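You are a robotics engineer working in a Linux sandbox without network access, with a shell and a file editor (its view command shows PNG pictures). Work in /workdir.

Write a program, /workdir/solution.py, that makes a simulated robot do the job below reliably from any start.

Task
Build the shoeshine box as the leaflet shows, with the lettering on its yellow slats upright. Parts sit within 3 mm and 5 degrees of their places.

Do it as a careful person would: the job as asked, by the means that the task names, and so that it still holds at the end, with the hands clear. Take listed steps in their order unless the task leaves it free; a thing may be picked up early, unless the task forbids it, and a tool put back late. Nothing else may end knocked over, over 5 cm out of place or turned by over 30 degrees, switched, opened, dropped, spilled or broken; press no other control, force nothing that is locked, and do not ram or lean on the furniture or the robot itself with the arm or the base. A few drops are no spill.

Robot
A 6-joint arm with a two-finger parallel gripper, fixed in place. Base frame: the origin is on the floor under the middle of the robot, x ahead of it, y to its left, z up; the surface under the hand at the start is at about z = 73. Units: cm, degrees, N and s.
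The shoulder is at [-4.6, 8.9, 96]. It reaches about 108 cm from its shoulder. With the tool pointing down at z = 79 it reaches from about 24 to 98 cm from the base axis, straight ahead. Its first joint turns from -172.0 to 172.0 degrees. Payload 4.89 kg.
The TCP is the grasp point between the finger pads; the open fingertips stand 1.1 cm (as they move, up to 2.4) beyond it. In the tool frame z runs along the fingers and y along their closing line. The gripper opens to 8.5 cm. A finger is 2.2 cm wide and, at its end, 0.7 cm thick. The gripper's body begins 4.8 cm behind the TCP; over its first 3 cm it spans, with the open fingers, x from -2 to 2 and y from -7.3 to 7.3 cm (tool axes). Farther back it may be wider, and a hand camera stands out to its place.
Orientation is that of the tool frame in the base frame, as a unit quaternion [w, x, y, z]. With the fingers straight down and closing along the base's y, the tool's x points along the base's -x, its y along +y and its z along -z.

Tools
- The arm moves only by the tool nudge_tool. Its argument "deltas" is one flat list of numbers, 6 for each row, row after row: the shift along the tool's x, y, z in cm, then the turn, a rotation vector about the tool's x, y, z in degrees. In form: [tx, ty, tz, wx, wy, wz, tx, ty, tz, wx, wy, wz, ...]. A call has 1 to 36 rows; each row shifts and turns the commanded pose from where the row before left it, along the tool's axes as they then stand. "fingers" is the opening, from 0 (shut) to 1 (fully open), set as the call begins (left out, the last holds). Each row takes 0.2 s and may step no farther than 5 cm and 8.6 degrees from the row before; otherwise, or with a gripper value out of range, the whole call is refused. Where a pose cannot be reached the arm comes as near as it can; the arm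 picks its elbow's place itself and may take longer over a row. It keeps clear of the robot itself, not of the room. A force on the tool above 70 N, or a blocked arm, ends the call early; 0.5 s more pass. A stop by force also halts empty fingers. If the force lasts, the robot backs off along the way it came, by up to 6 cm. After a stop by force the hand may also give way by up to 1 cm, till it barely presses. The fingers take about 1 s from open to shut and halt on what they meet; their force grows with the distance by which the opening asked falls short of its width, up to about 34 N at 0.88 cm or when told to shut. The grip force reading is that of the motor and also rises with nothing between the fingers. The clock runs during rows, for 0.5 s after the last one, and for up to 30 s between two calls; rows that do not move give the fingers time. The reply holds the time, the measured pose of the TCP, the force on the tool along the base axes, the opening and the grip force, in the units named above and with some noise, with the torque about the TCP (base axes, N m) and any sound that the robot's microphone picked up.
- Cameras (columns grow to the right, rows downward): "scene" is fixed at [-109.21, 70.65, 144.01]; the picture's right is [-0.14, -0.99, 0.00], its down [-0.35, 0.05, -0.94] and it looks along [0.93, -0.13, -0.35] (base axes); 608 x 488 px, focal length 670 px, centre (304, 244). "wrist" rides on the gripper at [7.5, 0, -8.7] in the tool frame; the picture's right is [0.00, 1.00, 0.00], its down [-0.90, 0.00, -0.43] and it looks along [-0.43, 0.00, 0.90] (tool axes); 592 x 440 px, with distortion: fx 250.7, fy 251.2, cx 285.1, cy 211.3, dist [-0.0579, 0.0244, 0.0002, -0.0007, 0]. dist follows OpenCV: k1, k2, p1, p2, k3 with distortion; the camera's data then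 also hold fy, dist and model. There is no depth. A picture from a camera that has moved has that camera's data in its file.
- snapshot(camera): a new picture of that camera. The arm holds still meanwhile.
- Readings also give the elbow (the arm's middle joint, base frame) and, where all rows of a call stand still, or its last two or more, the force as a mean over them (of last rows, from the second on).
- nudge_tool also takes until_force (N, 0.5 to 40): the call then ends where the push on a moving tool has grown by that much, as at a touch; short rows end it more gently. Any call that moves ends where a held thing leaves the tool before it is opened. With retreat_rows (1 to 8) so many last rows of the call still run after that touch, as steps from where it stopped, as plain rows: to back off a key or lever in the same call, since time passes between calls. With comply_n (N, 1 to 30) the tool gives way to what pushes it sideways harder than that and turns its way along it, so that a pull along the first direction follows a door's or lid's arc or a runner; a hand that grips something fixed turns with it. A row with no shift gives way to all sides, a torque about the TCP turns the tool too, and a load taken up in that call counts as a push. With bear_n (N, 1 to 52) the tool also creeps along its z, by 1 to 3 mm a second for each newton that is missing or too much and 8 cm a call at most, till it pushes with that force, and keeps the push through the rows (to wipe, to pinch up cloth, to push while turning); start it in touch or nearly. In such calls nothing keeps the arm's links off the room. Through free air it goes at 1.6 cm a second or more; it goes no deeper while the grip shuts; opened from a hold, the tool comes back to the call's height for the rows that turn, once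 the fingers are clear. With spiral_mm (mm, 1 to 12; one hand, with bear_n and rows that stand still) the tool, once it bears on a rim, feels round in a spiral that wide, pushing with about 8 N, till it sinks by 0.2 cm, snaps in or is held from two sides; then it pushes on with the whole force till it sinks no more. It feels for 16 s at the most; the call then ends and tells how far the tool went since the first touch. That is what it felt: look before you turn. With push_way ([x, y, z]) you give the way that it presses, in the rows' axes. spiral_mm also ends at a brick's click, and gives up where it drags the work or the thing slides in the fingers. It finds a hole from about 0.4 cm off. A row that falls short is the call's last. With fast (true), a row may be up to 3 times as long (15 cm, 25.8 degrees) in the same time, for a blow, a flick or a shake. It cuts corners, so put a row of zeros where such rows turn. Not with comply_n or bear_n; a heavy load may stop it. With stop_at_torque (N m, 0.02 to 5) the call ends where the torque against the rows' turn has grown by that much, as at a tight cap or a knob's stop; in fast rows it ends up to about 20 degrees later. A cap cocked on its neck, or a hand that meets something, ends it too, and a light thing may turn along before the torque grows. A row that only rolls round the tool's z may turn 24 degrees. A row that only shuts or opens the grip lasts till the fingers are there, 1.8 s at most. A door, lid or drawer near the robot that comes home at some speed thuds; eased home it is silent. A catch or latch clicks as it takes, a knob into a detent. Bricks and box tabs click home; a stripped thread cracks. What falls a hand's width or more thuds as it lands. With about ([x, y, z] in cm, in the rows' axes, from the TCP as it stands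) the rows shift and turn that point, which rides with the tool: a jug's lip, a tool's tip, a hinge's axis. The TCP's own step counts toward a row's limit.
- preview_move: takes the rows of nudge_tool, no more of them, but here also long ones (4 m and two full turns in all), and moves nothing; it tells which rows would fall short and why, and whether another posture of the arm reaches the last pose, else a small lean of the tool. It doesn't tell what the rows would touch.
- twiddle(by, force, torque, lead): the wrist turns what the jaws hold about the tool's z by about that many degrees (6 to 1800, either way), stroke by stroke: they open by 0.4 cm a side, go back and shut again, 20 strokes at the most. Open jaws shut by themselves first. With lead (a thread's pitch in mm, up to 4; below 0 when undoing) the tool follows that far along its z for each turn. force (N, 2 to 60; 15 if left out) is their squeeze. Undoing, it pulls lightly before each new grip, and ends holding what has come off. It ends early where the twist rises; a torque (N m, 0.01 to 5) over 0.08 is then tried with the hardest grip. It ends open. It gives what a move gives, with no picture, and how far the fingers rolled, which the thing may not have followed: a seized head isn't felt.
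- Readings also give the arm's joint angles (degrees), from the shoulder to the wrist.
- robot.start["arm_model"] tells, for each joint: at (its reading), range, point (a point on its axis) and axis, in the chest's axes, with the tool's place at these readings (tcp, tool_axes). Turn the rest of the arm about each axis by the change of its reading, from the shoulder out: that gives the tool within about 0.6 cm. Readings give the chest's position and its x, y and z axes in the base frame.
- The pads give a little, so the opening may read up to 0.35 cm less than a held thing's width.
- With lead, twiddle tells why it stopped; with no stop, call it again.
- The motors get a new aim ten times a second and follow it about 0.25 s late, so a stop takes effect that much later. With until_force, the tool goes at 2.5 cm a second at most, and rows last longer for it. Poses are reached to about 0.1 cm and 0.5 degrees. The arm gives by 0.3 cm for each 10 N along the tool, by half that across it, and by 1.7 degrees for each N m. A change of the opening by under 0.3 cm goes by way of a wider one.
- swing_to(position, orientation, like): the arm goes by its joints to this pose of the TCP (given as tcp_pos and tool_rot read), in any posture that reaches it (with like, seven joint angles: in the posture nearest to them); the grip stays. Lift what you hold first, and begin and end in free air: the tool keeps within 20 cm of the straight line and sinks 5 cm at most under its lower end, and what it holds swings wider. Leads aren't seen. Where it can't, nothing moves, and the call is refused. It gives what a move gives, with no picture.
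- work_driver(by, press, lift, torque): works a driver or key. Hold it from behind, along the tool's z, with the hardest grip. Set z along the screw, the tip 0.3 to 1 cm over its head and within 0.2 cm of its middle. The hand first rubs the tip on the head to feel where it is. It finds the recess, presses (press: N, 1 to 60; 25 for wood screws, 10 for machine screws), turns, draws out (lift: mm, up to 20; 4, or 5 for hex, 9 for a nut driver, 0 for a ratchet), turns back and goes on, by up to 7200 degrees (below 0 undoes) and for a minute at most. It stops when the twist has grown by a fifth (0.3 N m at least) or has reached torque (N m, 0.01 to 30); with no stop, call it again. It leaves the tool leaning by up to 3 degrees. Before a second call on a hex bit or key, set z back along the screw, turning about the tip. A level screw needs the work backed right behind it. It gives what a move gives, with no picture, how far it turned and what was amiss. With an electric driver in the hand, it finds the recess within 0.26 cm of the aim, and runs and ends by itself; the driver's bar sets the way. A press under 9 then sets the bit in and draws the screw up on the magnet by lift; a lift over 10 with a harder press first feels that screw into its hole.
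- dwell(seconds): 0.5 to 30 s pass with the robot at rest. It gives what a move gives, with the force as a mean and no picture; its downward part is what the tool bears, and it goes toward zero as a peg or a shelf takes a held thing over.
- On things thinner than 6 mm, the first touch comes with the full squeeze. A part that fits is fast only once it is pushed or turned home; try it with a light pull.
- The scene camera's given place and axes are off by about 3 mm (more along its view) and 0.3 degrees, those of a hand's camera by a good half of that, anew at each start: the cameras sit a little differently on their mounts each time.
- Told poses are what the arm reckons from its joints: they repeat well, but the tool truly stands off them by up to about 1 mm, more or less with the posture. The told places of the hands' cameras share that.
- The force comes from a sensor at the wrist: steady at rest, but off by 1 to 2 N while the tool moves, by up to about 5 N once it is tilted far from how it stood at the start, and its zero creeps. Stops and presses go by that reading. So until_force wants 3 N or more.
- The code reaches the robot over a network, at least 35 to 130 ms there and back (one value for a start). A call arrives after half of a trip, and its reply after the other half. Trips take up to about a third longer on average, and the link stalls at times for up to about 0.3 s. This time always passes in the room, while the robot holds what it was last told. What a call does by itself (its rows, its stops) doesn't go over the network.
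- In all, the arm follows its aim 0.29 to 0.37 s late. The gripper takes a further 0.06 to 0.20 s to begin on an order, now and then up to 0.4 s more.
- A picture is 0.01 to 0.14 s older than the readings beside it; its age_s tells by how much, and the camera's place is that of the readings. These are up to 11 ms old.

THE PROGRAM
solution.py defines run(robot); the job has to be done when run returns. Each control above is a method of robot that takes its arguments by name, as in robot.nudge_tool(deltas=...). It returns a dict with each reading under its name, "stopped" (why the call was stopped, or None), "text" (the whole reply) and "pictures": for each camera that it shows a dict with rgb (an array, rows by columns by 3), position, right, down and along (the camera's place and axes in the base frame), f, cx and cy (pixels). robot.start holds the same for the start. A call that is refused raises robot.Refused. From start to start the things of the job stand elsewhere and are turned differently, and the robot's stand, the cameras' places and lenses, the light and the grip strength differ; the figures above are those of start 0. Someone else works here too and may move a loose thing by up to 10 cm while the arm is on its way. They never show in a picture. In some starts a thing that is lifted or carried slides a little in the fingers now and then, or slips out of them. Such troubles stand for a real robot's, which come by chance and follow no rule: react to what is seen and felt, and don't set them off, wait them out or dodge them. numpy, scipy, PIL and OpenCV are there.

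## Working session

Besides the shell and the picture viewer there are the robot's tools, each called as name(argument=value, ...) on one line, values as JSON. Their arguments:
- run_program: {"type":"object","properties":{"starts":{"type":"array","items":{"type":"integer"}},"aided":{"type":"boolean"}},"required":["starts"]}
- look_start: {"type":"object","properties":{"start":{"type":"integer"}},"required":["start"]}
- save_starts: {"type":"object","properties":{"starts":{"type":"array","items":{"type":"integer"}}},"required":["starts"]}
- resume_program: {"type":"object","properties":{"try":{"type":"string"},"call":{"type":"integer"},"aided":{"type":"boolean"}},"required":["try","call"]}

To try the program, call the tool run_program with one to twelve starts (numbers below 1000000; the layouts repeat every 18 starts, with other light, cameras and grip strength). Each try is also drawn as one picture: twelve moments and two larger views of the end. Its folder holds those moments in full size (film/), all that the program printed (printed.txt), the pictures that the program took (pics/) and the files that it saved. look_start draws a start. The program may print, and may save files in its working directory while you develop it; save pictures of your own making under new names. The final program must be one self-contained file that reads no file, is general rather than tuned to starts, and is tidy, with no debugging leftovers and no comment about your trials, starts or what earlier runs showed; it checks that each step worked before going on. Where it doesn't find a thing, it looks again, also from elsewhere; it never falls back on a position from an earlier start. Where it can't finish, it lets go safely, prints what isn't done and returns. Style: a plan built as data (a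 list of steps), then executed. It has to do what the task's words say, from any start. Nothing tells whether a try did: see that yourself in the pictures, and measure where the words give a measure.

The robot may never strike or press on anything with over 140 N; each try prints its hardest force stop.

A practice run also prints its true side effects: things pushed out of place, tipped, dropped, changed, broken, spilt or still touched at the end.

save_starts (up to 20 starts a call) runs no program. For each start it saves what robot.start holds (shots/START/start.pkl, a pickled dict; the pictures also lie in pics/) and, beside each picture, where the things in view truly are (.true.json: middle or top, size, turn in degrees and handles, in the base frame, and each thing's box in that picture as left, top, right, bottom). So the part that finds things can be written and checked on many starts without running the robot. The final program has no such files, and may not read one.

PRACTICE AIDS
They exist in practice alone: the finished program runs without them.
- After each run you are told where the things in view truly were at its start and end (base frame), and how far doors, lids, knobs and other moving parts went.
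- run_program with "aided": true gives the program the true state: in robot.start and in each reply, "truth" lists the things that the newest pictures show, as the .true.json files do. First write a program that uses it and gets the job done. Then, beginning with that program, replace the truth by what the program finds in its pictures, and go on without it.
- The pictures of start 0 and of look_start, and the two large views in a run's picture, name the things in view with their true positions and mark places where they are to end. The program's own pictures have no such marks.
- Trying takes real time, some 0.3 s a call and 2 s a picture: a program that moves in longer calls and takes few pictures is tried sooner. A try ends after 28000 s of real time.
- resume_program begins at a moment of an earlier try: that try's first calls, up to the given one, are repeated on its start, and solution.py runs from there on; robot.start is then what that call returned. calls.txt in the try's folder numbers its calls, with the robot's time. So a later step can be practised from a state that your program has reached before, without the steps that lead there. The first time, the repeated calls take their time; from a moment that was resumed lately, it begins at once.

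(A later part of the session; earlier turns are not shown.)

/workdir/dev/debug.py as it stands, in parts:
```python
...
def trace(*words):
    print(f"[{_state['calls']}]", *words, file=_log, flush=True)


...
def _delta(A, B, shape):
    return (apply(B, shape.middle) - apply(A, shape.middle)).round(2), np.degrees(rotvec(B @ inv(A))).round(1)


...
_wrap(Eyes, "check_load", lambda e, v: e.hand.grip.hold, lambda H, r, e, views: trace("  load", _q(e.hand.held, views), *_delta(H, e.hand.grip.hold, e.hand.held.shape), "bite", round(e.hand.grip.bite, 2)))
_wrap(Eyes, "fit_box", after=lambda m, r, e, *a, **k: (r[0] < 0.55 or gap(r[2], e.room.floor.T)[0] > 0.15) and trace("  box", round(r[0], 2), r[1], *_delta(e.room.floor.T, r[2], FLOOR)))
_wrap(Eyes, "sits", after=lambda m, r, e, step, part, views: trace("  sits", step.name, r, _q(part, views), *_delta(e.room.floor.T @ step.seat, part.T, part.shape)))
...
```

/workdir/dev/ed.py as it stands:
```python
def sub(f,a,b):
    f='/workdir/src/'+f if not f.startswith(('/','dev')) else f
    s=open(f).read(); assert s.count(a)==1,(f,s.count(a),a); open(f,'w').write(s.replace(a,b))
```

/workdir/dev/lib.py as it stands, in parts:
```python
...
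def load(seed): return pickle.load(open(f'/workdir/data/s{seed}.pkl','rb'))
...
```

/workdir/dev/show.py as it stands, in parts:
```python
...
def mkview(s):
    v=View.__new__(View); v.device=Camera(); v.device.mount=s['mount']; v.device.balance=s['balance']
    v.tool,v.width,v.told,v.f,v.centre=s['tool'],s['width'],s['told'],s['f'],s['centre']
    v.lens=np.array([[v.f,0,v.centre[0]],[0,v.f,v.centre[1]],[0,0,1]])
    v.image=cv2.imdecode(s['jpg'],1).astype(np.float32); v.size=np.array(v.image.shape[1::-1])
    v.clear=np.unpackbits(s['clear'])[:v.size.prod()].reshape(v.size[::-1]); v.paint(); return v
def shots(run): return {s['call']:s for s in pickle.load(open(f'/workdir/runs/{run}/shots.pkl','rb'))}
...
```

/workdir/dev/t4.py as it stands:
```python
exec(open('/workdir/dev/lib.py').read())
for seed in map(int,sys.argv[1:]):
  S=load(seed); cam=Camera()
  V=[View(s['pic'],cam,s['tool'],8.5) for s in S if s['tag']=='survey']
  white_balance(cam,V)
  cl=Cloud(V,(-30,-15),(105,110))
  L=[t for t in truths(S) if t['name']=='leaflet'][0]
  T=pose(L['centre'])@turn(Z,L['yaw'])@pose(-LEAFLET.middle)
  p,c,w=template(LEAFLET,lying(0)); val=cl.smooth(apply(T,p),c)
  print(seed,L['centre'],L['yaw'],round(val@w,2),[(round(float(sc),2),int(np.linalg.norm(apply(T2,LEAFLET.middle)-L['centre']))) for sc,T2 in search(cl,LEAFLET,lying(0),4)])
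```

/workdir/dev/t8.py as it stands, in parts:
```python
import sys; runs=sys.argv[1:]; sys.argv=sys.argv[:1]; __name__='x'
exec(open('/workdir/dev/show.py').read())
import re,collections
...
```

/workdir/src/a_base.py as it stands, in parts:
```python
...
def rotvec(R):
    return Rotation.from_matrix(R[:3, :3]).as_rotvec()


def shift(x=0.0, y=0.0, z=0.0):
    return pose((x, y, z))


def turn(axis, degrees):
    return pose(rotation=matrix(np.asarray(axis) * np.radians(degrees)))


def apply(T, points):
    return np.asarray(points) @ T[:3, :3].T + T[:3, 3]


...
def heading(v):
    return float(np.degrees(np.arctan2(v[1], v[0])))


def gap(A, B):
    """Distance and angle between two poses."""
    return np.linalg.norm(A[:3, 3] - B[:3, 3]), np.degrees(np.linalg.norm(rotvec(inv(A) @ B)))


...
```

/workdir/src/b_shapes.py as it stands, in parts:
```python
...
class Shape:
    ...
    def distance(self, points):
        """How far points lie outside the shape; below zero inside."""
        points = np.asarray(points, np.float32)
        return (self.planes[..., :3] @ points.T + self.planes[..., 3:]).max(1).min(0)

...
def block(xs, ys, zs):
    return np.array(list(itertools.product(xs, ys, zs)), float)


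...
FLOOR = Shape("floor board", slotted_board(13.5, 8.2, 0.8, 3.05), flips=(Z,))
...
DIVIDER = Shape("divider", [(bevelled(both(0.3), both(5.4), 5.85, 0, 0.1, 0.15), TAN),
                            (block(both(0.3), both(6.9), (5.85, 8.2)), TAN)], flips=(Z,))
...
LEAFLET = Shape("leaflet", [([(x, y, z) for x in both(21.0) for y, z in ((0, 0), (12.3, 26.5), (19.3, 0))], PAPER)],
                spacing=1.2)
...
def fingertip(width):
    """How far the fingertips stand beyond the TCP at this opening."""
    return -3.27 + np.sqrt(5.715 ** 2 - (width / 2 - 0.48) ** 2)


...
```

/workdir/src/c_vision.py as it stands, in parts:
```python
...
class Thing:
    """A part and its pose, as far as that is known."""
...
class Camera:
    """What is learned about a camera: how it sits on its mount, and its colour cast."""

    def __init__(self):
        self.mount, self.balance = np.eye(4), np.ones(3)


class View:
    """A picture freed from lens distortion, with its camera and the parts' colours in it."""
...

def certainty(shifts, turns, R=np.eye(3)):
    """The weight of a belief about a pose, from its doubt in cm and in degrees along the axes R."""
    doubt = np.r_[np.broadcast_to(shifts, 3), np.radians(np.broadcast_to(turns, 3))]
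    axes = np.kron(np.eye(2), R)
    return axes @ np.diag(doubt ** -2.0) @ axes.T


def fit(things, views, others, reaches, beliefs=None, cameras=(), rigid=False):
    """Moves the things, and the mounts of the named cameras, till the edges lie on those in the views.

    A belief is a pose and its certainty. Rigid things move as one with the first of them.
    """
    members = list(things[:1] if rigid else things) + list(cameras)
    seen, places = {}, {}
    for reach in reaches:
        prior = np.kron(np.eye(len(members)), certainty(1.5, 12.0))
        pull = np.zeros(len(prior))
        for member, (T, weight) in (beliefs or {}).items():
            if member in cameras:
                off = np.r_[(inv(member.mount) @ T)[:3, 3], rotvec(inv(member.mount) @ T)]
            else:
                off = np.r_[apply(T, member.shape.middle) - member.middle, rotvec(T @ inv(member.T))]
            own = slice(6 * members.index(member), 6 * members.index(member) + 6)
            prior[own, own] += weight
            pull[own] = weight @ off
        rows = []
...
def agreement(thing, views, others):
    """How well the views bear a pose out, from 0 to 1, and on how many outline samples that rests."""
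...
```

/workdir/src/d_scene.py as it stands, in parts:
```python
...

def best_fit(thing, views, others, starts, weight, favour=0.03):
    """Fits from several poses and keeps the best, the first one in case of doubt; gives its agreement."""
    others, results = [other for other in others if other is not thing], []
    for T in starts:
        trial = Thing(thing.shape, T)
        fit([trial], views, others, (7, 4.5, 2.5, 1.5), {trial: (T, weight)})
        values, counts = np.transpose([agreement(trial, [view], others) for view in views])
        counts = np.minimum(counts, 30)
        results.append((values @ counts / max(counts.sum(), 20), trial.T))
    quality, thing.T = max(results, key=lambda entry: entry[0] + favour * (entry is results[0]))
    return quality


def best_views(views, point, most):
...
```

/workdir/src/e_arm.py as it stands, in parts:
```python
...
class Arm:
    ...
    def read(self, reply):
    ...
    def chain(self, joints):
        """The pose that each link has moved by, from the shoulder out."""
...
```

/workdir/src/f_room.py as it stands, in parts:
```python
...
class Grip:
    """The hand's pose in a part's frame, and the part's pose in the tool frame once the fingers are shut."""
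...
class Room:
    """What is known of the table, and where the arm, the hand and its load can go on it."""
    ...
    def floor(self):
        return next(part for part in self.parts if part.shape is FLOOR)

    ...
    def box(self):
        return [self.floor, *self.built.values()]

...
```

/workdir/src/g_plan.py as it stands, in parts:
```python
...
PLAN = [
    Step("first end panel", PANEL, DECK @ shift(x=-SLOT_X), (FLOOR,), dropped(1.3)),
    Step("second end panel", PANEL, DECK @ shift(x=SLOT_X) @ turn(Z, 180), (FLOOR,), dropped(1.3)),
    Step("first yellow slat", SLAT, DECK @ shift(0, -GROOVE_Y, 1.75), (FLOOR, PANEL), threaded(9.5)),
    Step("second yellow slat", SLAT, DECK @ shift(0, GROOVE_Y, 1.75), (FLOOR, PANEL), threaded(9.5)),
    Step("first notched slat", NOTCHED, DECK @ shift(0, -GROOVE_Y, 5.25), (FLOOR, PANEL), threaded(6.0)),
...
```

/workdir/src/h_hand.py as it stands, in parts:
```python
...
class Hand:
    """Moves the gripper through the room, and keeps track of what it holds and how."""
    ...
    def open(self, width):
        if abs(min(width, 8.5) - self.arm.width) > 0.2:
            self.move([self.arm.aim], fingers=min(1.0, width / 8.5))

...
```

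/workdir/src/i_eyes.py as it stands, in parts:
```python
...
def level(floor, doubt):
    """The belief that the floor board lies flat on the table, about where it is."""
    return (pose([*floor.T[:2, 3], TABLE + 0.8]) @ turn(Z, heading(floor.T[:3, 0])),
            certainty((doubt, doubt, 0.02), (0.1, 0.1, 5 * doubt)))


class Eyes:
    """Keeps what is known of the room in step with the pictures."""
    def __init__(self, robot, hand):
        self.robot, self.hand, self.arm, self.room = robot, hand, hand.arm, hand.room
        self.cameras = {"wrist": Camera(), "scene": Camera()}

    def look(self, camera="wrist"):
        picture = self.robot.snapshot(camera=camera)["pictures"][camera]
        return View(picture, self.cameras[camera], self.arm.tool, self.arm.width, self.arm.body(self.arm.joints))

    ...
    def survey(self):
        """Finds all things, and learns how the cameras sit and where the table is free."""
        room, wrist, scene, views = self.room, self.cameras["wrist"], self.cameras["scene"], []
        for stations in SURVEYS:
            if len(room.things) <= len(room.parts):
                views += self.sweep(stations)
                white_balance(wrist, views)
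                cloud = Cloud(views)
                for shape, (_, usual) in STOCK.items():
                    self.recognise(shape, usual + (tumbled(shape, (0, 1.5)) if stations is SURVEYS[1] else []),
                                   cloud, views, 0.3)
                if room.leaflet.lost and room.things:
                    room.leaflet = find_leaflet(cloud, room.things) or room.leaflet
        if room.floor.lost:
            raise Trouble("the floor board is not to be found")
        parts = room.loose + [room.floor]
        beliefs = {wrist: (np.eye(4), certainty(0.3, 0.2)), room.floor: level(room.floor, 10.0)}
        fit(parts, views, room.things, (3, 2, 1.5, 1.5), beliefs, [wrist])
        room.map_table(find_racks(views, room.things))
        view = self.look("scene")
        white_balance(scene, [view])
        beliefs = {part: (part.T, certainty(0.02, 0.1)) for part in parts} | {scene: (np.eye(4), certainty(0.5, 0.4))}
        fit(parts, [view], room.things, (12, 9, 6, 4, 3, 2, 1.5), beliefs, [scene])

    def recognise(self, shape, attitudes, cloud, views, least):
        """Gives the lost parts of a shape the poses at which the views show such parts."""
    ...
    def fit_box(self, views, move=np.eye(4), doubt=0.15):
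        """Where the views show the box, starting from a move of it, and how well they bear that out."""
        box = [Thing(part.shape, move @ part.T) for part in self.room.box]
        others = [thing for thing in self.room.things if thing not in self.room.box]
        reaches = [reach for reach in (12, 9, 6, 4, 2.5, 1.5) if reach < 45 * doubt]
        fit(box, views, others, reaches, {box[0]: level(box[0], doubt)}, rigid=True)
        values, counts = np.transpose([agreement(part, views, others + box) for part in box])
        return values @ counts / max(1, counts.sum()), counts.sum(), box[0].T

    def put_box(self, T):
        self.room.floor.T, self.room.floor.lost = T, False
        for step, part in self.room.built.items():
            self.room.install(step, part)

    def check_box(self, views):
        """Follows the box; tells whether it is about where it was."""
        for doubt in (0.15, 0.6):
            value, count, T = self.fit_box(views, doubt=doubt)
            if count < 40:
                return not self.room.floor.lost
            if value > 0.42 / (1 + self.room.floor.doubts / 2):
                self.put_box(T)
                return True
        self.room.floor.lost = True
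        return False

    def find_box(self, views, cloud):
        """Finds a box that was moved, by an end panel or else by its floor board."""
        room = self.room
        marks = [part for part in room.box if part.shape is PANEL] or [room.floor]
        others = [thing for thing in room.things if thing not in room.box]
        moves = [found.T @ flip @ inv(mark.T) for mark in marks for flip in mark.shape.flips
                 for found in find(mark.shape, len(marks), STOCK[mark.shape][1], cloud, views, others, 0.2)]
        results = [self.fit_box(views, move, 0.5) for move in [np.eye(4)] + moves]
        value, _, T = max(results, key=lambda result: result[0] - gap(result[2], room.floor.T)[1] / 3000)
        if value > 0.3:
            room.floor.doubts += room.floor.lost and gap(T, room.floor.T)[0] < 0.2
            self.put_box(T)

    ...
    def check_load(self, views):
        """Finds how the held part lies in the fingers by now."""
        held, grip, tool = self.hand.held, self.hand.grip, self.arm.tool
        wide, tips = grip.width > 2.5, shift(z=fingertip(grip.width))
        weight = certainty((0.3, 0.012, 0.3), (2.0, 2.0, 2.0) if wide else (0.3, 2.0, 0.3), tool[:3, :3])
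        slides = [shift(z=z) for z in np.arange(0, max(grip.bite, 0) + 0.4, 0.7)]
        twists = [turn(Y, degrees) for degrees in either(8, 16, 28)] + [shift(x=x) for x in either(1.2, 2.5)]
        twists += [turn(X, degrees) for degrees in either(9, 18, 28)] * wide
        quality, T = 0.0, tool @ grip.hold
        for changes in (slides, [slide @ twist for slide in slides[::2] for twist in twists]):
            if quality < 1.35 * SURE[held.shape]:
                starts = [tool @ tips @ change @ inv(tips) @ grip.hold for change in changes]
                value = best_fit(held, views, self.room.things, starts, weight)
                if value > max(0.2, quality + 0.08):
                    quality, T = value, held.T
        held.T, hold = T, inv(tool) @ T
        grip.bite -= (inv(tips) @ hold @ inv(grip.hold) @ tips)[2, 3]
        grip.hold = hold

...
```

```bash
cd /workdir && cat > /tmp/e1.py <<'EOF'
exec(open('dev/ed.py').read())
sub('c_vision.py','''    """What is learned about a camera: how it sits on its mount, and its colour cast."""

    def __init__(self):
        self.mount, self.balance = np.eye(4), np.ones(3)
''','''    """What is learned about a camera: how it sits on its mount, how sure that is, and its colour cast."""

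    def __init__(self, weight):
        self.mount, self.belief, self.balance = np.eye(4), (np.eye(4), weight), np.ones(3)
''')
sub('c_vision.py','''def certainty(shifts, turns, R=np.eye(3)):
    """The weight of a belief about a pose, from its doubt in cm and in degrees along the axes R."""
    doubt = np.r_[np.broadcast_to(shifts, 3), np.radians(np.broadcast_to(turns, 3))]
    axes = np.kron(np.eye(2), R)
    return axes @ np.diag(doubt ** -2.0) @ axes.T
''','''def certainty(shifts, turns, R=np.eye(3), lever=(0, 0, 0)):
    """The weight of a belief about a pose, from its doubt in cm and in degrees, along the axes R at a lever's end."""
    doubt = np.r_[np.broadcast_to(shifts, 3), np.radians(np.broadcast_to(turns, 3))]
    rates = np.block([[R.T, R.T @ np.cross(np.eye(3), lever).T], [np.zeros((3, 3)), R.T]])
    return rates.T @ np.diag(doubt ** -2.0) @ rates
''')
sub('c_vision.py','''    seen, places = {}, {}
    for reach in reaches:''','''    beliefs = (beliefs or {}) | {camera: camera.belief for camera in cameras}
    seen, places = {}, {}
    for reach in reaches:''')
sub('c_vision.py','in (beliefs or {}).items():','in beliefs.items():')
sub('d_scene.py','''    others, results = [other for other in others if other is not thing], []
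    for T in starts:
        trial = Thing(thing.shape, T)
        fit([trial], views, others, (7, 4.5, 2.5, 1.5), {trial: (T, weight)})
        values, counts = np.transpose([agreement(trial, [view], others) for view in views])
        counts = np.minimum(counts, 30)
        results.append((values @ counts / max(counts.sum(), 20), trial.T))
''','''    others, results = [other for other in others if other is not thing], []
    cameras = list(dict.fromkeys(view.device for view in views))
    for T in starts:
        trial = Thing(thing.shape, T)
        fit([trial], views, others, (7, 4.5, 2.5, 1.5), {trial: (T, weight)}, cameras)
        values, counts = np.transpose([agreement(trial, [view], others) for view in views])
        counts = np.minimum(counts, 30)
        results.append((values @ counts / max(counts.sum(), 20), trial.T))
        for camera in cameras:
            camera.mount = camera.belief[0]
''')
sub('i_eyes.py','''{"wrist": Camera(), "scene": Camera()}''','''{"wrist": Camera(certainty(0.3, 0.2)), "scene": Camera(certainty(0.5, 0.4))}''')
sub('i_eyes.py','''        beliefs = {wrist: (np.eye(4), certainty(0.3, 0.2)), room.floor: level(room.floor, 10.0)}
        fit(parts, views, room.things, (3, 2, 1.5, 1.5), beliefs, [wrist])
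''','''        fit(parts, views, room.things, (3, 2, 1.5, 1.5), {room.floor: level(room.floor, 10.0)}, [wrist])
        wrist.belief = wrist.mount, certainty(0.02, 0.1, lever=32 * Z)
''')
sub('i_eyes.py','''        beliefs = {part: (part.T, certainty(0.02, 0.1)) for part in parts} | {scene: (np.eye(4), certainty(0.5, 0.4))}
        fit(parts, [view], room.things, (12, 9, 6, 4, 3, 2, 1.5), beliefs, [scene])
''','''        beliefs = {part: (part.T, certainty(0.02, 0.1)) for part in parts}
        fit(parts, [view], room.things, (12, 9, 6, 4, 3, 2, 1.5), beliefs, [scene])
        scene.belief = scene.mount, certainty(0.12, 0.01)
''')
sub('i_eyes.py','''        wide, tips = grip.width > 2.5, shift(z=fingertip(grip.width))
        weight = certainty((0.3, 0.012, 0.3), (2.0, 2.0, 2.0) if wide else (0.3, 2.0, 0.3), tool[:3, :3])
''','''        wide, tips = grip.width > 2.5, shift(z=fingertip(grip.width))
        pads = tool @ tips @ shift(z=-grip.bite / 2) @ turn(Y, heading(-tool[2, [2, 0]]))
        weight = certainty((0.08, 0.012, 0.3), (2.0, 2.0, 2.0) if wide else (0.12, 2.0, 0.12), pads[:3, :3],
                           pads[:3, 3] - held.middle)
''')
sub('i_eyes.py','''[tool @ tips @ change @ inv(tips) @ grip.hold for change in changes]''','''[pads @ change @ inv(pads) @ tool @ grip.hold for change in changes]''')
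EOF
python3 /tmp/e1.py
sed -i 's/v.device=Camera(); /v.device=Camera(None); /' dev/show.py
grep -n "Camera()" dev/*.py
cat > dev/rl.py <<'EOF'
# replays check_load on saved shots: rl.py RUN...
import sys; _a=sys.argv[1:]; sys.argv=sys.argv[:1]; __name__='x'
exec(open('/workdir/dev/show.py').read())
import types
def rebuild(run):
    states,table,racks,cams=pickle.load(open(f'/workdir/runs/{run}/states.pkl','rb'))
    C={}
    for k,(m,b) in cams.items():
        c=Camera(None); c.mount=m; c.balance=b
        c.belief=(m,certainty(0.02,0.1,lever=32*Z) if k=='wrist' else certainty(0.12,0.01)); C[k]=c
    return states,table,racks,C
def room_at(st,table,racks):
    room=Room(None); room.table,room.racks=table,racks
    for p,(n,T,lost,moves,doubts) in zip(room.parts,st['parts']): p.T,p.lost,p.moves,p.doubts=T,lost,moves,doubts
    room.leaflet=Thing(LEAFLET,st['leaflet']); room.bumps=st['bumps']
    room.built={s:room.parts[st['built'][s.name]] for s in PLAN if s.name in st['built']}
    return room
def eyes_at(st,table,racks,C,tool):
    room=room_at(st,table,racks); arm=types.SimpleNamespace(tool=tool); hand=Hand(arm,room)
    if st['held']:
        hand.held=room.parts[st['held'][0]]; hand.grip=Grip(**st['held'][1]); hand.held.T=tool@hand.grip.hold
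    e=Eyes(None,hand); e.cameras=C; return e
def view_of(s,C):
    v=mkview(s); v.device=C[s['camera']]; return v
def delta(A,B,shape): return (apply(B,shape.middle)-apply(A,shape.middle)).round(2), np.degrees(rotvec(B@inv(A))).round(1)
if _a and _a[0]!='lib':
  only=os.environ.get('ONLY')
  for run in _a:
    S=shots(run); states,table,racks,C=rebuild(run); calls=sorted(S); chain=None; last=None
    for c,d in zip(calls,calls[1:]):
        st=states[c]
        if not st['held']: chain=None; continue
        if d==c+1 and S[d]['camera']=='scene':
            e=eyes_at(st,table,racks,C,S[c]['tool']); h=e.hand
            if only and only not in h.held.shape.name: continue
            H0=h.grip.hold
            if chain is None: first=H0; chain=(H0,h.grip.bite); print()
            flip=min(h.held.shape.flips,key=lambda f:gap(chain[0]@f,H0)[1]); first=first@flip
            h.grip.hold,h.grip.bite=chain[0]@flip,chain[1]; h.held.T=S[c]['tool']@h.grip.hold
            views=[view_of(S[c],C),view_of(S[d],C)]; t=time.time()
            e.check_load(views); chain=(h.grip.hold,h.grip.bite)
            nxt=states[calls[calls.index(d)+1]] if d!=calls[-1] else None
            old=nxt['held'][1]['hold'] if nxt and nxt['held'] else None
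            if old is not None: old=min((old@f for f in h.held.shape.flips),key=lambda T:gap(T,first)[1])
            print(run[-2:],d,h.held.shape.name[:7],'pitch',round(heading(-S[c]['tool'][2,[2,0]])),'new',*delta(first,h.grip.hold,h.held.shape),[round(float(agreement(h.held,[v],e.room.things)[0]),2) for v in views],'old',*(delta(first,old,h.held.shape) if old is not None else ()),f'{time.time()-t:.1f}s')
EOF
ONLY=divider python3 dev/rl.py 017_start54 017_start55 017_start56 017_start57 017_start58 017_start60 | grep -v '^$' | cut -c1-150
```

```text
dev/det.py:5:    S=load(seed); cam=Camera(); t0=time.time()
dev/t1.py:2:seed=int(sys.argv[1]); S=load(seed); cam=Camera()
dev/t2.py:3:    S=load(seed); cam=Camera()
dev/t3.py:5:    S=load(seed); cam=Camera(); cam.mount=ref[seed][0]
dev/t4.py:3:  S=load(seed); cam=Camera()
54 403 divider pitch 0 new [-0.03 -0.01  0.26] [-0.  -0.6  0. ] [0.15, 0.64] old [-0.01 -0.01  0.01] [-0.3 -0.  -0.5] 0.4s
54 407 divider pitch 0 new [-0.01 -0.01  0.08] [-0. -0. -0.] [0.12, 0.81] old 0.1s
54 452 divider pitch 6 new [-0.01 -0.   -0.02] [-0.  -0.2  0. ] [0.8, 0.82] old [-0.03 -0.    0.01] [-0.1 -0.2  0. ] 0.1s
54 456 divider pitch 12 new [ 0.    0.   -0.02] [-0.  -0.2  0. ] [0.79, 0.8] old 0.1s
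54 484 divider pitch 0 new [-0.02  0.    0.01] [ 0.  -0.1 -0. ] [0.3, 0.87] old [-0.04  0.    0.01] [ 0.  0. -0.] 0.4s
54 488 divider pitch 0 new [ 0.02 -0.   -0.03] [ 0.  -0.1 -0. ] [0.64, 0.77] old 0.1s
54 517 divider pitch 0 new [ 0.01 -0.    0.08] [-0.  -0.1 -0. ] [0.29, 0.85] old [ 0.05 -0.01  0.1 ] [-0.3 -0.1 -0.4] 0.1s
54 521 divider pitch 0 new [ 0.06 -0.01  0.03] [-0.  0. -0.] [0.55, 0.8] old 0.1s
55 268 divider pitch 0 new [-0.02 -0.    0.12] [-0.  -0.4 -0. ] [0.51, 0.69] old [ 0.01 -0.01  0.18] [-0.3 -1.1 -0.2] 0.1s
55 272 divider pitch -1 new [ 0.18 -0.01  0.37] [-0.   3.6 -0. ] [0.31, 0.79] old 0.1s
55 300 divider pitch 0 new [-0.02 -0.    0.06] [-0.  -0.4 -0. ] [0.24, 0.76] old [-0.02 -0.01  0.08] [-0.2 -0.4 -0.4] 0.4s
55 304 divider pitch -1 new [ 0.   -0.01  0.01] [-0.  -0.3 -0. ] [0.6, 0.81] old 0.1s
55 331 divider pitch 0 new [ 0.05 -0.    0.03] [-0.   0.3 -0. ] [0.19, 0.79] old [ 0.06 -0.01  0.04] [-0.3  0.4 -0.3] 0.6s
55 335 divider pitch 0 new [ 0.05 -0.01  0.09] [-0.   0.3 -0. ] [0.18, 0.83] old 0.1s
56 284 divider pitch 0 new [-0.03 -0.    0.01] [-0.  -0.4 -0. ] [0.24, 0.63] old [-0.09 -0.    0.03] [-0.2 -0.7 -0.2] 0.4s
56 288 divider pitch -1 new [-0.06 -0.    0.03] [-0.  -0.4  0. ] [0.61, 0.78] old 0.1s
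56 317 divider pitch -12 new [-0.03  0.    0.04] [-0.   0.2 -0. ] [0.75, 0.7] old 0.1s
56 350 divider pitch 0 new [0.01 0.   0.09] [-0.   0.4  0. ] [0.37, 0.62] old [-0.07  0.    0.11] [0.  0.1 0. ] 0.4s
56 354 divider pitch 0 new [-0.02  0.    0.11] [ 0.   0.4 -0. ] [0.71, 0.79] old 0.1s
56 383 divider pitch 0 new [-0.01 -0.    0.07] [-0.  -0.6 -0. ] [0.52, 0.6] old [-0.06 -0.    0.04] [-0.  -0.4 -0.1] 0.4s
56 388 divider pitch -1 new [0.01 0.   0.05] [ 0.  -0.4 -0. ] [0.45, 0.81] old 0.1s
57 272 divider pitch 0 new [0.01 0.   0.06] [ 0. -0.  0.] [0.25, 0.86] old [0.02 0.   0.1 ] [0.1 0.1 0.2] 0.4s
57 276 divider pitch 0 new [-0.01 -0.   -0.01] [ 0.  -0.2  0. ] [0.76, 0.9] old 0.1s
57 304 divider pitch 0 new [0.03 0.   0.05] [ 0.   0.3 -0. ] [0.33, 0.88] old [0.03 0.   0.08] [ 0.1 -0.5  0.1] 0.4s
57 309 divider pitch 0 new [ 0.  0. -0.] [ 0.  -0.3  0. ] [0.66, 0.84] old 0.1s
57 336 divider pitch 0 new [ 0.02  0.   -0.06] [ 0.   0.3 -0. ] [0.43, 0.82] old [ 0.02  0.   -0.  ] [0.2 0.2 0. ] 0.1s
57 341 divider pitch 0 new [ 0.01  0.   -0.  ] [ 0.  -0.1 -0. ] [0.6, 0.9] old 0.1s
58 237 divider pitch 0 new [0.   0.   0.09] [ 0.   0.3 -0. ] [0.3, 0.79] old [-0.06  0.01  0.09] [0.2 0.4 0.3] 0.5s
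58 242 divider pitch 0 new [-0.03  0.    0.09] [ 0. -0. -0.] [0.19, 0.78] old 0.4s
58 285 divider pitch 7 new [0.03 0.   0.03] [ 0.   0.4 -0. ] [0.57, 0.81] old [0.01 0.01 0.06] [0.2 0.3 0.1] 0.1s
58 289 divider pitch 12 new [0.02 0.   0.08] [ 0.  -0.1  0. ] [0.45, 0.84] old 0.1s
58 316 divider pitch 0 new [-0.04  0.    0.1 ] [ 0.  -0.2  0. ] [0.18, 0.86] old [-0.07  0.    0.12] [ 0.2 -0.1  0.3] 0.4s
58 321 divider pitch 0 new [-0.08 -0.    0.13] [ 0.  -0.6  0. ] [0.35, 0.87] old 0.4s
58 349 divider pitch 0 new [0.02 0.   0.13] [ 0.   0.4 -0. ] [0.37, 0.87] old [-0.01  0.    0.14] [0.2 0.4 0.1] 0.1s
58 354 divider pitch 0 new [-0.04 -0.    0.12] [ 0.  -0.3 -0. ] [0.26, 0.83] old 0.5s
60 306 divider pitch 0 new [-0.02  0.    0.03] [-0.  -0.1  0. ] [0.38, 0.85] old [-0.03  0.    0.04] [0.1 0.  0.1] 0.4s
60 310 divider pitch 0 new [-0.02  0.01  0.02] [-0.  -0.1 -0. ] [0.59, 0.86] old 0.1s
60 339 divider pitch 0 new [-0.01 -0.    0.04] [-0. -0. -0.] [0.54, 0.83] old [-0.03 -0.    0.04] [-0.1 -0.1  0. ] 0.4s
60 343 divider pitch 0 new [-0.02 -0.    0.01] [ 0.  -0.1 -0. ] [0.45, 0.87] old 0.1s
60 372 divider pitch 0 new [ 0.04 -0.    0.05] [ 0.   0.5 -0. ] [0.58, 0.75] old [ 0.05 -0.    0.04] [-0.1  0.4 -0. ] 0.6s
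60 376 divider pitch 0 new [ 0.05 -0.    0.  ] [-0.   0.3 -0. ] [0.54, 0.87] old 0.1s
```

```bash
cd /workdir && sed -i 's/Camera()/Camera(certainty(0.3,0.2))/' dev/det.py dev/t1.py dev/t2.py dev/t3.py dev/t4.py && cat > /tmp/e2.py <<'EOF'
exec(open('dev/ed.py').read())
sub('d_scene.py','''    others, results = [other for other in others if other is not thing], []
    cameras = list(dict.fromkeys(view.device for view in views))
    for T in starts:
        trial = Thing(thing.shape, T)
        fit([trial], views, others, (7, 4.5, 2.5, 1.5), {trial: (T, weight)}, cameras)
        values, counts = np.transpose([agreement(trial, [view], others) for view in views])
        counts = np.minimum(counts, 30)
        results.append((values @ counts / max(counts.sum(), 20), trial.T))
        for camera in cameras:
            camera.mount = camera.belief[0]
    quality, thing.T = max(results, key=lambda entry: entry[0] + favour * (entry is results[0]))
    return quality
''','''    others, cameras, results = [other for other in others if other is not thing], cameras_of(views), []
    for T in starts:
        trial = Thing(thing.shape, T)
        for camera in cameras:
            camera.mount = camera.belief[0]
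        fit([trial], views, others, (7, 4.5, 2.5, 1.5), {trial: (T, weight)}, cameras)
        values, counts = np.transpose([agreement(trial, [view], others) for view in views])
        counts = np.minimum(counts, 30)
        results.append((values @ counts / max(counts.sum(), 20), trial.T, [camera.mount for camera in cameras]))
    quality, thing.T, mounts = max(results, key=lambda entry: entry[0] + favour * (entry is results[0]))
    for camera, mount in zip(cameras, mounts):
        camera.mount = mount
    return quality
''')
sub('d_scene.py','''def best_fit(''','''def cameras_of(views):
    return list(dict.fromkeys(view.device for view in views))


def best_fit(''')
sub('i_eyes.py','''        picture = self.robot.snapshot(camera=camera)["pictures"][camera]
        return View(picture, self.cameras[camera], self.arm.tool,''','''        picture, device = self.robot.snapshot(camera=camera)["pictures"][camera], self.cameras[camera]
        device.mount = device.belief[0]
        return View(picture, device, self.arm.tool,''')
sub('i_eyes.py','''        others = [thing for thing in self.room.things if thing not in self.room.box]
        reaches = [reach for reach in (12, 9, 6, 4, 2.5, 1.5) if reach < 45 * doubt]
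        fit(box, views, others, reaches, {box[0]: level(box[0], doubt)}, rigid=True)
        values, counts = np.transpose([agreement(part, views, others + box) for part in box])
        return values @ counts / max(1, counts.sum()), counts.sum(), box[0].T
''','''        firm = [part for part in box if part.shape is not DIVIDER]
        others = [thing for thing in self.room.things if thing not in self.room.box] + box
        reaches = [reach for reach in (12, 9, 6, 4, 2.5, 1.5) if reach < 45 * doubt]
        afar = [camera for camera in cameras_of(views) if camera is self.cameras["scene"]]
        fit(firm, views, others, reaches, {box[0]: level(box[0], doubt)}, afar, rigid=True)
        ratings = []
        for camera in cameras_of(views):
            own = [view for view in views if view.device is camera]
            values, counts = np.transpose([agreement(part, own, others) for part in firm])
            ratings += [values @ counts / counts.sum()] if counts.sum() >= 40 else []
        return max(ratings, default=None), box[0].T
''')
sub('i_eyes.py','''            value, count, T = self.fit_box(views, doubt=doubt)
            if count < 40:
''','''            value, T = self.fit_box(views, doubt=doubt)
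            if value is None:
''')
sub('i_eyes.py','''        results = [self.fit_box(views, move, 0.5) for move in [np.eye(4)] + moves]
        value, _, T = max(results, key=lambda result: result[0] - gap(result[2], room.floor.T)[1] / 3000)
        if value > 0.3:
''','''        results = [self.fit_box(views, move, 0.5) for move in [np.eye(4)] + moves]
        value, T = max(results, key=lambda result: (result[0] or 0.0) - gap(result[1], room.floor.T)[1] / 3000)
        if (value or 0.0) > 0.3:
''')
sub('/workdir/dev/debug.py','''(r[0] < 0.55 or gap(r[2], e.room.floor.T)[0] > 0.15) and trace("  box", round(r[0], 2), r[1], *_delta(e.room.floor.T, r[2], FLOOR))''','''r and ((r[0] or 0) < 0.5 or gap(r[1], e.room.floor.T)[0] > 0.12) and trace("  box", r[0] and round(r[0], 2), *_delta(e.room.floor.T, r[1], FLOOR))''')
EOF
python3 /tmp/e2.py
cat > dev/rb.py <<'EOF'
# replays the box tracking on saved shots: rb.py RUN...
import sys; _r=sys.argv[1:]; sys.argv=['x','lib']
exec(open('/workdir/dev/rl.py').read())
for run in _r:
    S=shots(run); states,table,racks,C=rebuild(run); calls=sorted(S); T=None; T0=None
    for c,d in zip(calls,calls[1:]):
        st=states[c]
        if d==c+1 and S[d]['camera']=='scene' and c>30:
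            e=eyes_at(st,table,racks,C,S[c]['tool']); h=e.hand; room=e.room
            if room.floor.distance([S[c]['tool'][:3,3]*(1,1,0)+(0,0,74)])[0]>0.5: continue
            for cam in C.values(): cam.mount=cam.belief[0]
            if T is None: T=T0=room.floor.T
            old=room.floor.T; e.put_box(T)
            views=[view_of(S[c],C),view_of(S[d],C)]
            if h.held: e.check_load(views)
            else:
                nxt=next(s for s in PLAN if s not in room.built); p=min(room.loose,key=lambda p:gap(p.T,old@nxt.seat)[0]); p.T=T@nxt.seat
            v1,T1=e.fit_box(views[:1]); v2,T2=e.fit_box(views)
            f=lambda A:(np.r_[(inv(T0)@A)[:2,3],heading((inv(T0)@A)[:3,0])].round(2))
            if len(room.built)>=int(os.environ.get('FROM',0)): print(run[-2:],d,len(room.built),(h.held.shape.name[:7] if h.held else '-').ljust(7),'wrist',v1 and round(v1,2),f(T1),'both',v2 and round(v2,2),f(T2),'old',f(old))
            T=T2
EOF
FROM=6 python3 dev/rb.py 017_start56 017_start58 017_start59 017_start61 | cut -c1-150
```

```text
56 288 6 divider wrist 0.61 [0.13 0.01 0.03] both 0.65 [0.13 0.01 0.05] old [ 0.07 -0.    0.03]
56 302 6 -       wrist 0.65 [ 0.12 -0.02 -0.02] both 0.68 [ 0.12 -0.01  0.  ] old [ 0.12  0.01 -0.02]
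56 354 7 divider wrist 0.55 [0.11 0.   0.02] both 0.65 [0.1  0.01 0.04] old [ 0.08 -0.01  0.11]
56 369 7 -       wrist 0.57 [ 0.11 -0.01  0.04] both 0.64 [ 0.1  -0.    0.05] old [ 0.08 -0.    0.09]
56 388 8 divider wrist 0.5 [0.09 0.   0.01] both 0.64 [0.09 0.   0.02] old [ 0.07 -0.01  0.02]
56 401 8 -       wrist 0.53 [ 0.05  0.01 -0.03] both 0.64 [ 0.05  0.01 -0.02] old [-0.   -0.01 -0.  ]
56 421 9 top boa wrist 0.4 [ 0.02 -0.03  0.25] both 0.64 [ 0.02 -0.01  0.08] old [ 0.03  0.   -0.03]
56 433 9 top boa wrist 0.36 [-0.02 -0.05  0.12] both 0.64 [-0.02 -0.04  0.06] old [ 0.03  0.   -0.03]
56 445 9 top boa wrist 0.42 [-0.03 -0.08  0.23] both 0.63 [-0.03 -0.06  0.1 ] old [ 0.02 -0.    0.01]
56 497 9 top boa wrist 0.39 [-0.01 -0.03  0.15] both 0.65 [-0.01 -0.03  0.08] old [-0.05 -0.05  0.02]
56 509 9 top boa wrist 0.39 [ 0.   -0.05  0.13] both 0.64 [-0.   -0.05  0.09] old [ 0.03 -0.02 -0.02]
56 519 9 -       wrist 0.52 [ 0.01 -0.02  0.  ] both 0.62 [ 0.01 -0.02  0.04] old [-0.01 -0.05  0.02]
56 537 10 heel tr wrist 0.32 [-0.03 -0.02  0.04] both 0.66 [-0.04 -0.02  0.08] old [-0.04 -0.03  0.06]
56 551 10 -       wrist 0.3 [ 0.01 -0.02  0.07] both 0.68 [-0.   -0.02  0.1 ] old [-0.06 -0.02  0.12]
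56 577 11 sole tr wrist 0.4 [ 0.05  0.01 -0.02] both 0.65 [0.04 0.01 0.05] old [-0.02 -0.03  0.1 ]
56 590 11 -       wrist 0.42 [ 0.04 -0.02 -0.08] both 0.62 [ 0.04 -0.01 -0.01] old [ 0.03 -0.   -0.02]Traceback (most recent call last):
  File "/workdir/dev/rb.py", line 17, in <module>
    nxt=next(s for s in PLAN if s not in room.built); p=min(room.loose,key=lambda p:gap(p.T,old@nxt.seat)[0]); p.T=T@nxt.seat
StopIteration
```

```bash
cd /workdir && sed -i 's/if d==c+1 and S\[d\]\[.camera.\]==.scene. and c>30:/if d==c+1 and S[d]["camera"]=="scene" and c>30 and len(st["built"])<12:/' dev/rb.py && FROM=8 python3 dev/rb.py 017_start57 017_start58 017_start59 017_start61 017_start63| cut -c1-150
```

```text
57 341 8 divider wrist 0.49 [-0.02 -0.03 -0.05] both 0.63 [-0.02 -0.03 -0.07] old [-0.05 -0.01 -0.01]
57 356 8 -       wrist 0.52 [ 0.01  0.01 -0.03] both 0.62 [ 0.01  0.   -0.04] old [-0.06 -0.03 -0.06]
57 376 9 top boa wrist 0.37 [-0.06 -0.06  0.25] both 0.6 [-0.05 -0.05  0.02] old [-0.05  0.   -0.03]
57 389 9 top boa wrist 0.33 [-0.06 -0.08  0.29] both 0.61 [-0.02 -0.05 -0.21] old [0.01 0.01 0.01]
57 401 9 top boa wrist 0.38 [ 0.01 -0.07  0.09] both 0.61 [ 0.02 -0.05 -0.17] old [0.01 0.   0.02]
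57 448 9 top boa wrist 0.42 [ 0.06 -0.08 -0.47] both 0.62 [ 0.05 -0.06 -0.25] old [-0.02 -0.01 -0.04]
57 459 9 -       wrist 0.49 [-0.   -0.   -0.11] both 0.62 [-0.   -0.   -0.15] old [-0.01 -0.01 -0.27]
57 477 10 heel tr wrist 0.53 [ 0.05 -0.01 -0.1 ] both 0.62 [ 0.04 -0.01 -0.09] old [-0.04 -0.01 -0.07]
57 490 10 -       wrist 0.53 [ 0.1   0.03 -0.01] both 0.61 [ 0.1   0.03 -0.05] old [ 0.    0.01 -0.16]
57 509 11 sole tr wrist 0.47 [ 0.04 -0.01 -0.09] both 0.59 [ 0.04 -0.01 -0.1 ] old [ 0.01  0.02 -0.1 ]
57 521 11 sole tr wrist 0.53 [ 0.05 -0.02 -0.07] both 0.57 [ 0.05 -0.02 -0.09] old [ 0.04 -0.01 -0.07]
57 525 11 sole tr wrist 0.47 [ 0.05 -0.02 -0.05] both 0.6 [ 0.05 -0.01 -0.08] old [ 0.04 -0.01 -0.07]
57 537 11 sole tr wrist 0.53 [ 0.04 -0.01 -0.07] both 0.57 [ 0.04 -0.01 -0.1 ] old [ 0.06 -0.01 -0.08]
57 541 11 sole tr wrist 0.46 [ 0.06 -0.01 -0.05] both 0.61 [ 0.05 -0.01 -0.06] old [ 0.06 -0.01 -0.08]
57 553 11 -       wrist 0.48 [ 0.03 -0.04 -0.  ] both 0.57 [ 0.03 -0.04 -0.01] old [ 0.06 -0.   -0.07]
58 354 8 divider wrist 0.52 [ 0.03  0.03 -0.15] both 0.83 [ 0.03  0.04 -0.14] old [ 0.05  0.04 -0.13]
58 366 8 -       wrist 0.42 [ 0.15 -0.   -0.04] both 0.78 [ 0.15 -0.   -0.02] old [ 0.1   0.03 -0.09]
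58 386 9 top boa wrist 0.29 [0.03 0.1  0.07] both 0.8 [0.07 0.15 0.33] old [ 0.18 -0.01 -0.04]
58 398 9 top boa wrist 0.34 [0.03 0.15 0.31] both 0.79 [0.04 0.15 0.35] old [ 0.04 -0.   -0.1 ]
58 410 9 top boa wrist 0.3 [0.04 0.09 0.14] both 0.78 [0.06 0.13 0.33] old [ 0.05 -0.01 -0.08]
58 462 9 top boa wrist None [0.03 0.15 0.34] both 0.8 [0.04 0.16 0.35] old [ 0.18  0.01 -0.13]
58 474 9 top boa wrist 0.51 [0.05 0.14 0.21] both 0.8 [0.05 0.17 0.39] old [ 0.04  0.01 -0.12]
58 486 9 top boa wrist None [0.06 0.13 0.31] both 0.79 [0.07 0.15 0.4 ] old [ 0.05  0.01 -0.08]
58 534 9 top boa wrist 0.47 [0.01 0.1  0.09] both 0.79 [0.02 0.12 0.18] old [ 0.2   0.   -0.13]
58 545 9 -       wrist 0.46 [ 0.06  0.01 -0.04] both 0.78 [0.07 0.01 0.02] old [0.02 0.09 0.21]
58 606 9 top boa wrist 0.45 [ 0.01  0.04 -0.19] both 0.81 [0.02 0.1  0.15] old [ 0.15  0.01 -0.09]
58 610 9 top boa wrist 0.45 [0.02 0.1  0.07] both 0.8 [0.02 0.12 0.17] old [ 0.15  0.01 -0.09]
58 624 9 -       wrist 0.47 [0.08 0.   0.03] both 0.79 [0.08 0.01 0.1 ] old [0.04 0.09 0.21]
58 656 9 top boa wrist 0.55 [ 0.04  0.01 -0.19] both 0.82 [0.04 0.05 0.15] old [ 0.16  0.   -0.12]
58 659 9 top boa wrist 0.47 [0.03 0.02 0.02] both 0.82 [0.05 0.02 0.08] old [ 0.16  0.   -0.12]
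58 672 9 -       wrist 0.55 [ 0.04 -0.03 -0.15] both 0.82 [ 0.04 -0.03 -0.13] old [0.05 0.01 0.04]
58 708 10 heel tr wrist 0.54 [ 0.06 -0.   -0.2 ] both 0.83 [ 0.06 -0.01 -0.17] old [ 0.03 -0.07 -0.1 ]
58 719 10 -       wrist 0.54 [ 0.08  0.   -0.14] both 0.84 [ 0.09  0.   -0.12] old [ 0.08 -0.01 -0.09]
58 739 11 sole tr wrist 0.45 [ 0.13  0.03 -0.26] both 0.84 [ 0.13  0.03 -0.13] old [ 0.1   0.   -0.02]
58 753 11 -       wrist 0.55 [ 0.09  0.   -0.25] both 0.83 [ 0.09  0.   -0.2 ] old [ 0.15 -0.03 -0.05]
59 357 8 divider wrist 0.4 [ 0.16  0.01 -0.11] both 0.76 [ 0.16  0.01 -0.07] old [ 0.22  0.03 -0.05]
59 369 8 -       wrist 0.36 [ 0.13  0.03 -0.2 ] both 0.64 [ 0.13  0.03 -0.18] old [ 0.2   0.   -0.15]
59 399 9 top boa wrist 0.39 [ 0.47  0.01 -0.2 ] both 0.65 [ 0.28 -0.01  0.03] old [ 0.32  0.04 -0.2 ]
59 412 9 top boa wrist 0.41 [ 0.47 -0.01 -0.02] both 0.65 [ 0.42 -0.03  0.1 ] old [ 0.06  0.05 -0.19]
59 426 9 top boa wrist 0.23 [ 0.46 -0.03 -0.06] both 0.65 [ 0.41 -0.04  0.07] old [ 0.05  0.04 -0.25]
59 477 9 top boa wrist 0.33 [ 0.02  0.   -0.34] both 0.67 [0.09 0.01 0.16] old [ 0.32  0.02 -0.14]
59 489 9 top boa wrist 0.31 [ 0.02  0.01 -0.29] both 0.65 [ 0.03  0.04 -0.05] old [ 0.08  0.04 -0.22]
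59 501 9 top boa wrist 0.33 [-0.03  0.   -0.28] both 0.65 [ 0.01  0.03 -0.  ] old [ 0.07  0.04 -0.19]
59 551 9 top boa wrist 0.29 [ 0.29  0.05 -0.34] both 0.65 [ 0.13  0.03 -0.03] old [ 0.3   0.04 -0.21]
59 563 9 top boa wrist 0.46 [ 0.36  0.05 -0.26] both 0.65 [ 0.32  0.03 -0.09] old [ 0.41  0.06 -0.31]
59 567 9 top boa wrist 0.45 [ 0.42  0.07 -0.28] both 0.67 [0.38 0.05 0.03] old [ 0.41  0.06 -0.31]
59 618 10 heel tr wrist 0.6 [ 0.05  0.01 -0.09] both 0.79 [ 0.05  0.01 -0.06] old [ 0.04  0.03 -0.11]
59 629 10 -       wrist 0.62 [ 0.05  0.03 -0.01] both 0.78 [0.06 0.03 0.01] old [ 0.05  0.01 -0.07]
61 423 8 divider wrist 0.47 [ 0.05  0.01 -0.01] both 0.82 [ 0.05  0.01 -0.02] old [ 0.01  0.01 -0.  ]
61 438 8 -       wrist 0.47 [0.06 0.03 0.08] both 0.83 [0.06 0.03 0.07] old [ 0.01  0.02 -0.  ]
61 456 9 top boa wrist 0.41 [0.1  0.02 0.2 ] both 0.82 [0.08 0.03 0.07] old [0.01 0.02 0.04]
61 468 9 -       wrist 0.38 [0.09 0.05 0.09] both 0.82 [0.1  0.05 0.11] old [0.02 0.01 0.32]
61 496 10 heel tr wrist 0.31 [-0.03  0.01 -0.02] both 0.84 [-0.03  0.    0.04] old [0.03 0.01 0.17]
61 508 10 heel tr wrist 0.32 [-0.05 -0.   -0.05] both 0.84 [-0.06 -0.    0.03] old [0.05 0.02 0.18]
61 521 10 heel tr wrist 0.33 [-0.01  0.02 -0.03] both 0.84 [-0.02  0.02  0.04] old [0.05 0.01 0.18]
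61 568 10 heel tr wrist 0.39 [ 0.06 -0.02 -0.02] both 0.84 [ 0.07 -0.02  0.03] old [0.02 0.03 0.11]
61 579 10 -       wrist 0.4 [ 0.04 -0.06  0.23] both 0.84 [ 0.05 -0.06  0.15] old [ 0.03 -0.05  0.01]
61 597 11 sole tr wrist 0.41 [ 0.08 -0.    0.14] both 0.82 [0.09 0.   0.14] old [ 0.05 -0.06  0.17]
61 607 11 sole tr wrist 0.46 [ 0.09 -0.01  0.16] both 0.81 [ 0.09 -0.01  0.14] old [0.08 0.01 0.11]
61 611 11 sole tr wrist 0.42 [0.09 0.03 0.08] both 0.82 [0.09 0.03 0.11] old [0.08 0.01 0.11]
61 622 11 sole tr wrist 0.45 [0.1  0.01 0.13] both 0.82 [0.1  0.01 0.13] old [0.08 0.01 0.14]
61 626 11 sole tr wrist 0.41 [0.08 0.01 0.09] both 0.82 [0.09 0.02 0.12] old [0.08 0.01 0.14]
61 637 11 -       wrist 0.42 [0.05 0.01 0.2 ] both 0.81 [0.05 0.01 0.19] old [0.09 0.02 0.15]
63 370 8 divider wrist 0.45 [0.09 0.03 0.13] both 0.74 [0.08 0.03 0.07] old [0.06 0.06 0.08]
63 382 8 -       wrist 0.44 [0.06 0.04 0.09] both 0.76 [0.06 0.05 0.03] old [0.07 0.01 0.1 ]
63 402 9 top boa wrist 0.39 [-0.09  0.08  0.14] both 0.78 [-0.07  0.06 -0.28] old [0.05 0.03 0.05]
63 413 9 -       wrist 0.46 [0.04 0.01 0.11] both 0.77 [0.04 0.01 0.01] old [ 0.04  0.09 -0.13]
63 431 10 heel tr wrist 0.53 [0.03 0.11 0.1 ] both 0.78 [ 0.03  0.11 -0.02] old [0.03 0.01 0.06]
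63 444 10 -       wrist 0.5 [0.07 0.13 0.01] both 0.79 [ 0.07  0.15 -0.08] old [0.02 0.12 0.02]
63 462 11 sole tr wrist 0.56 [0.08 0.03 0.08] both 0.77 [0.08 0.04 0.  ] old [ 0.06  0.13 -0.02]
63 472 11 sole tr wrist 0.59 [ 0.08  0.03 -0.01] both 0.77 [ 0.08  0.03 -0.1 ] old [0.08 0.05 0.  ]
63 476 11 sole tr wrist 0.55 [0.07 0.01 0.1 ] both 0.78 [0.06 0.01 0.02] old [0.08 0.05 0.  ]
63 486 11 sole tr wrist 0.57 [ 0.07 -0.02 -0.02] both 0.78 [ 0.07 -0.01 -0.11] old [0.06 0.02 0.05]
63 490 11 sole tr wrist 0.58 [0.08 0.04 0.04] both 0.78 [ 0.07  0.05 -0.02] old [0.06 0.02 0.05]
63 503 11 -       wrist 0.51 [0.06 0.02 0.06] both 0.77 [0.06 0.03 0.01] old [0.06 0.05 0.05]
```

```bash
cd /workdir && python3 dev/show.py 017_start59 398 399 411 412
```

```text
(no output)
```

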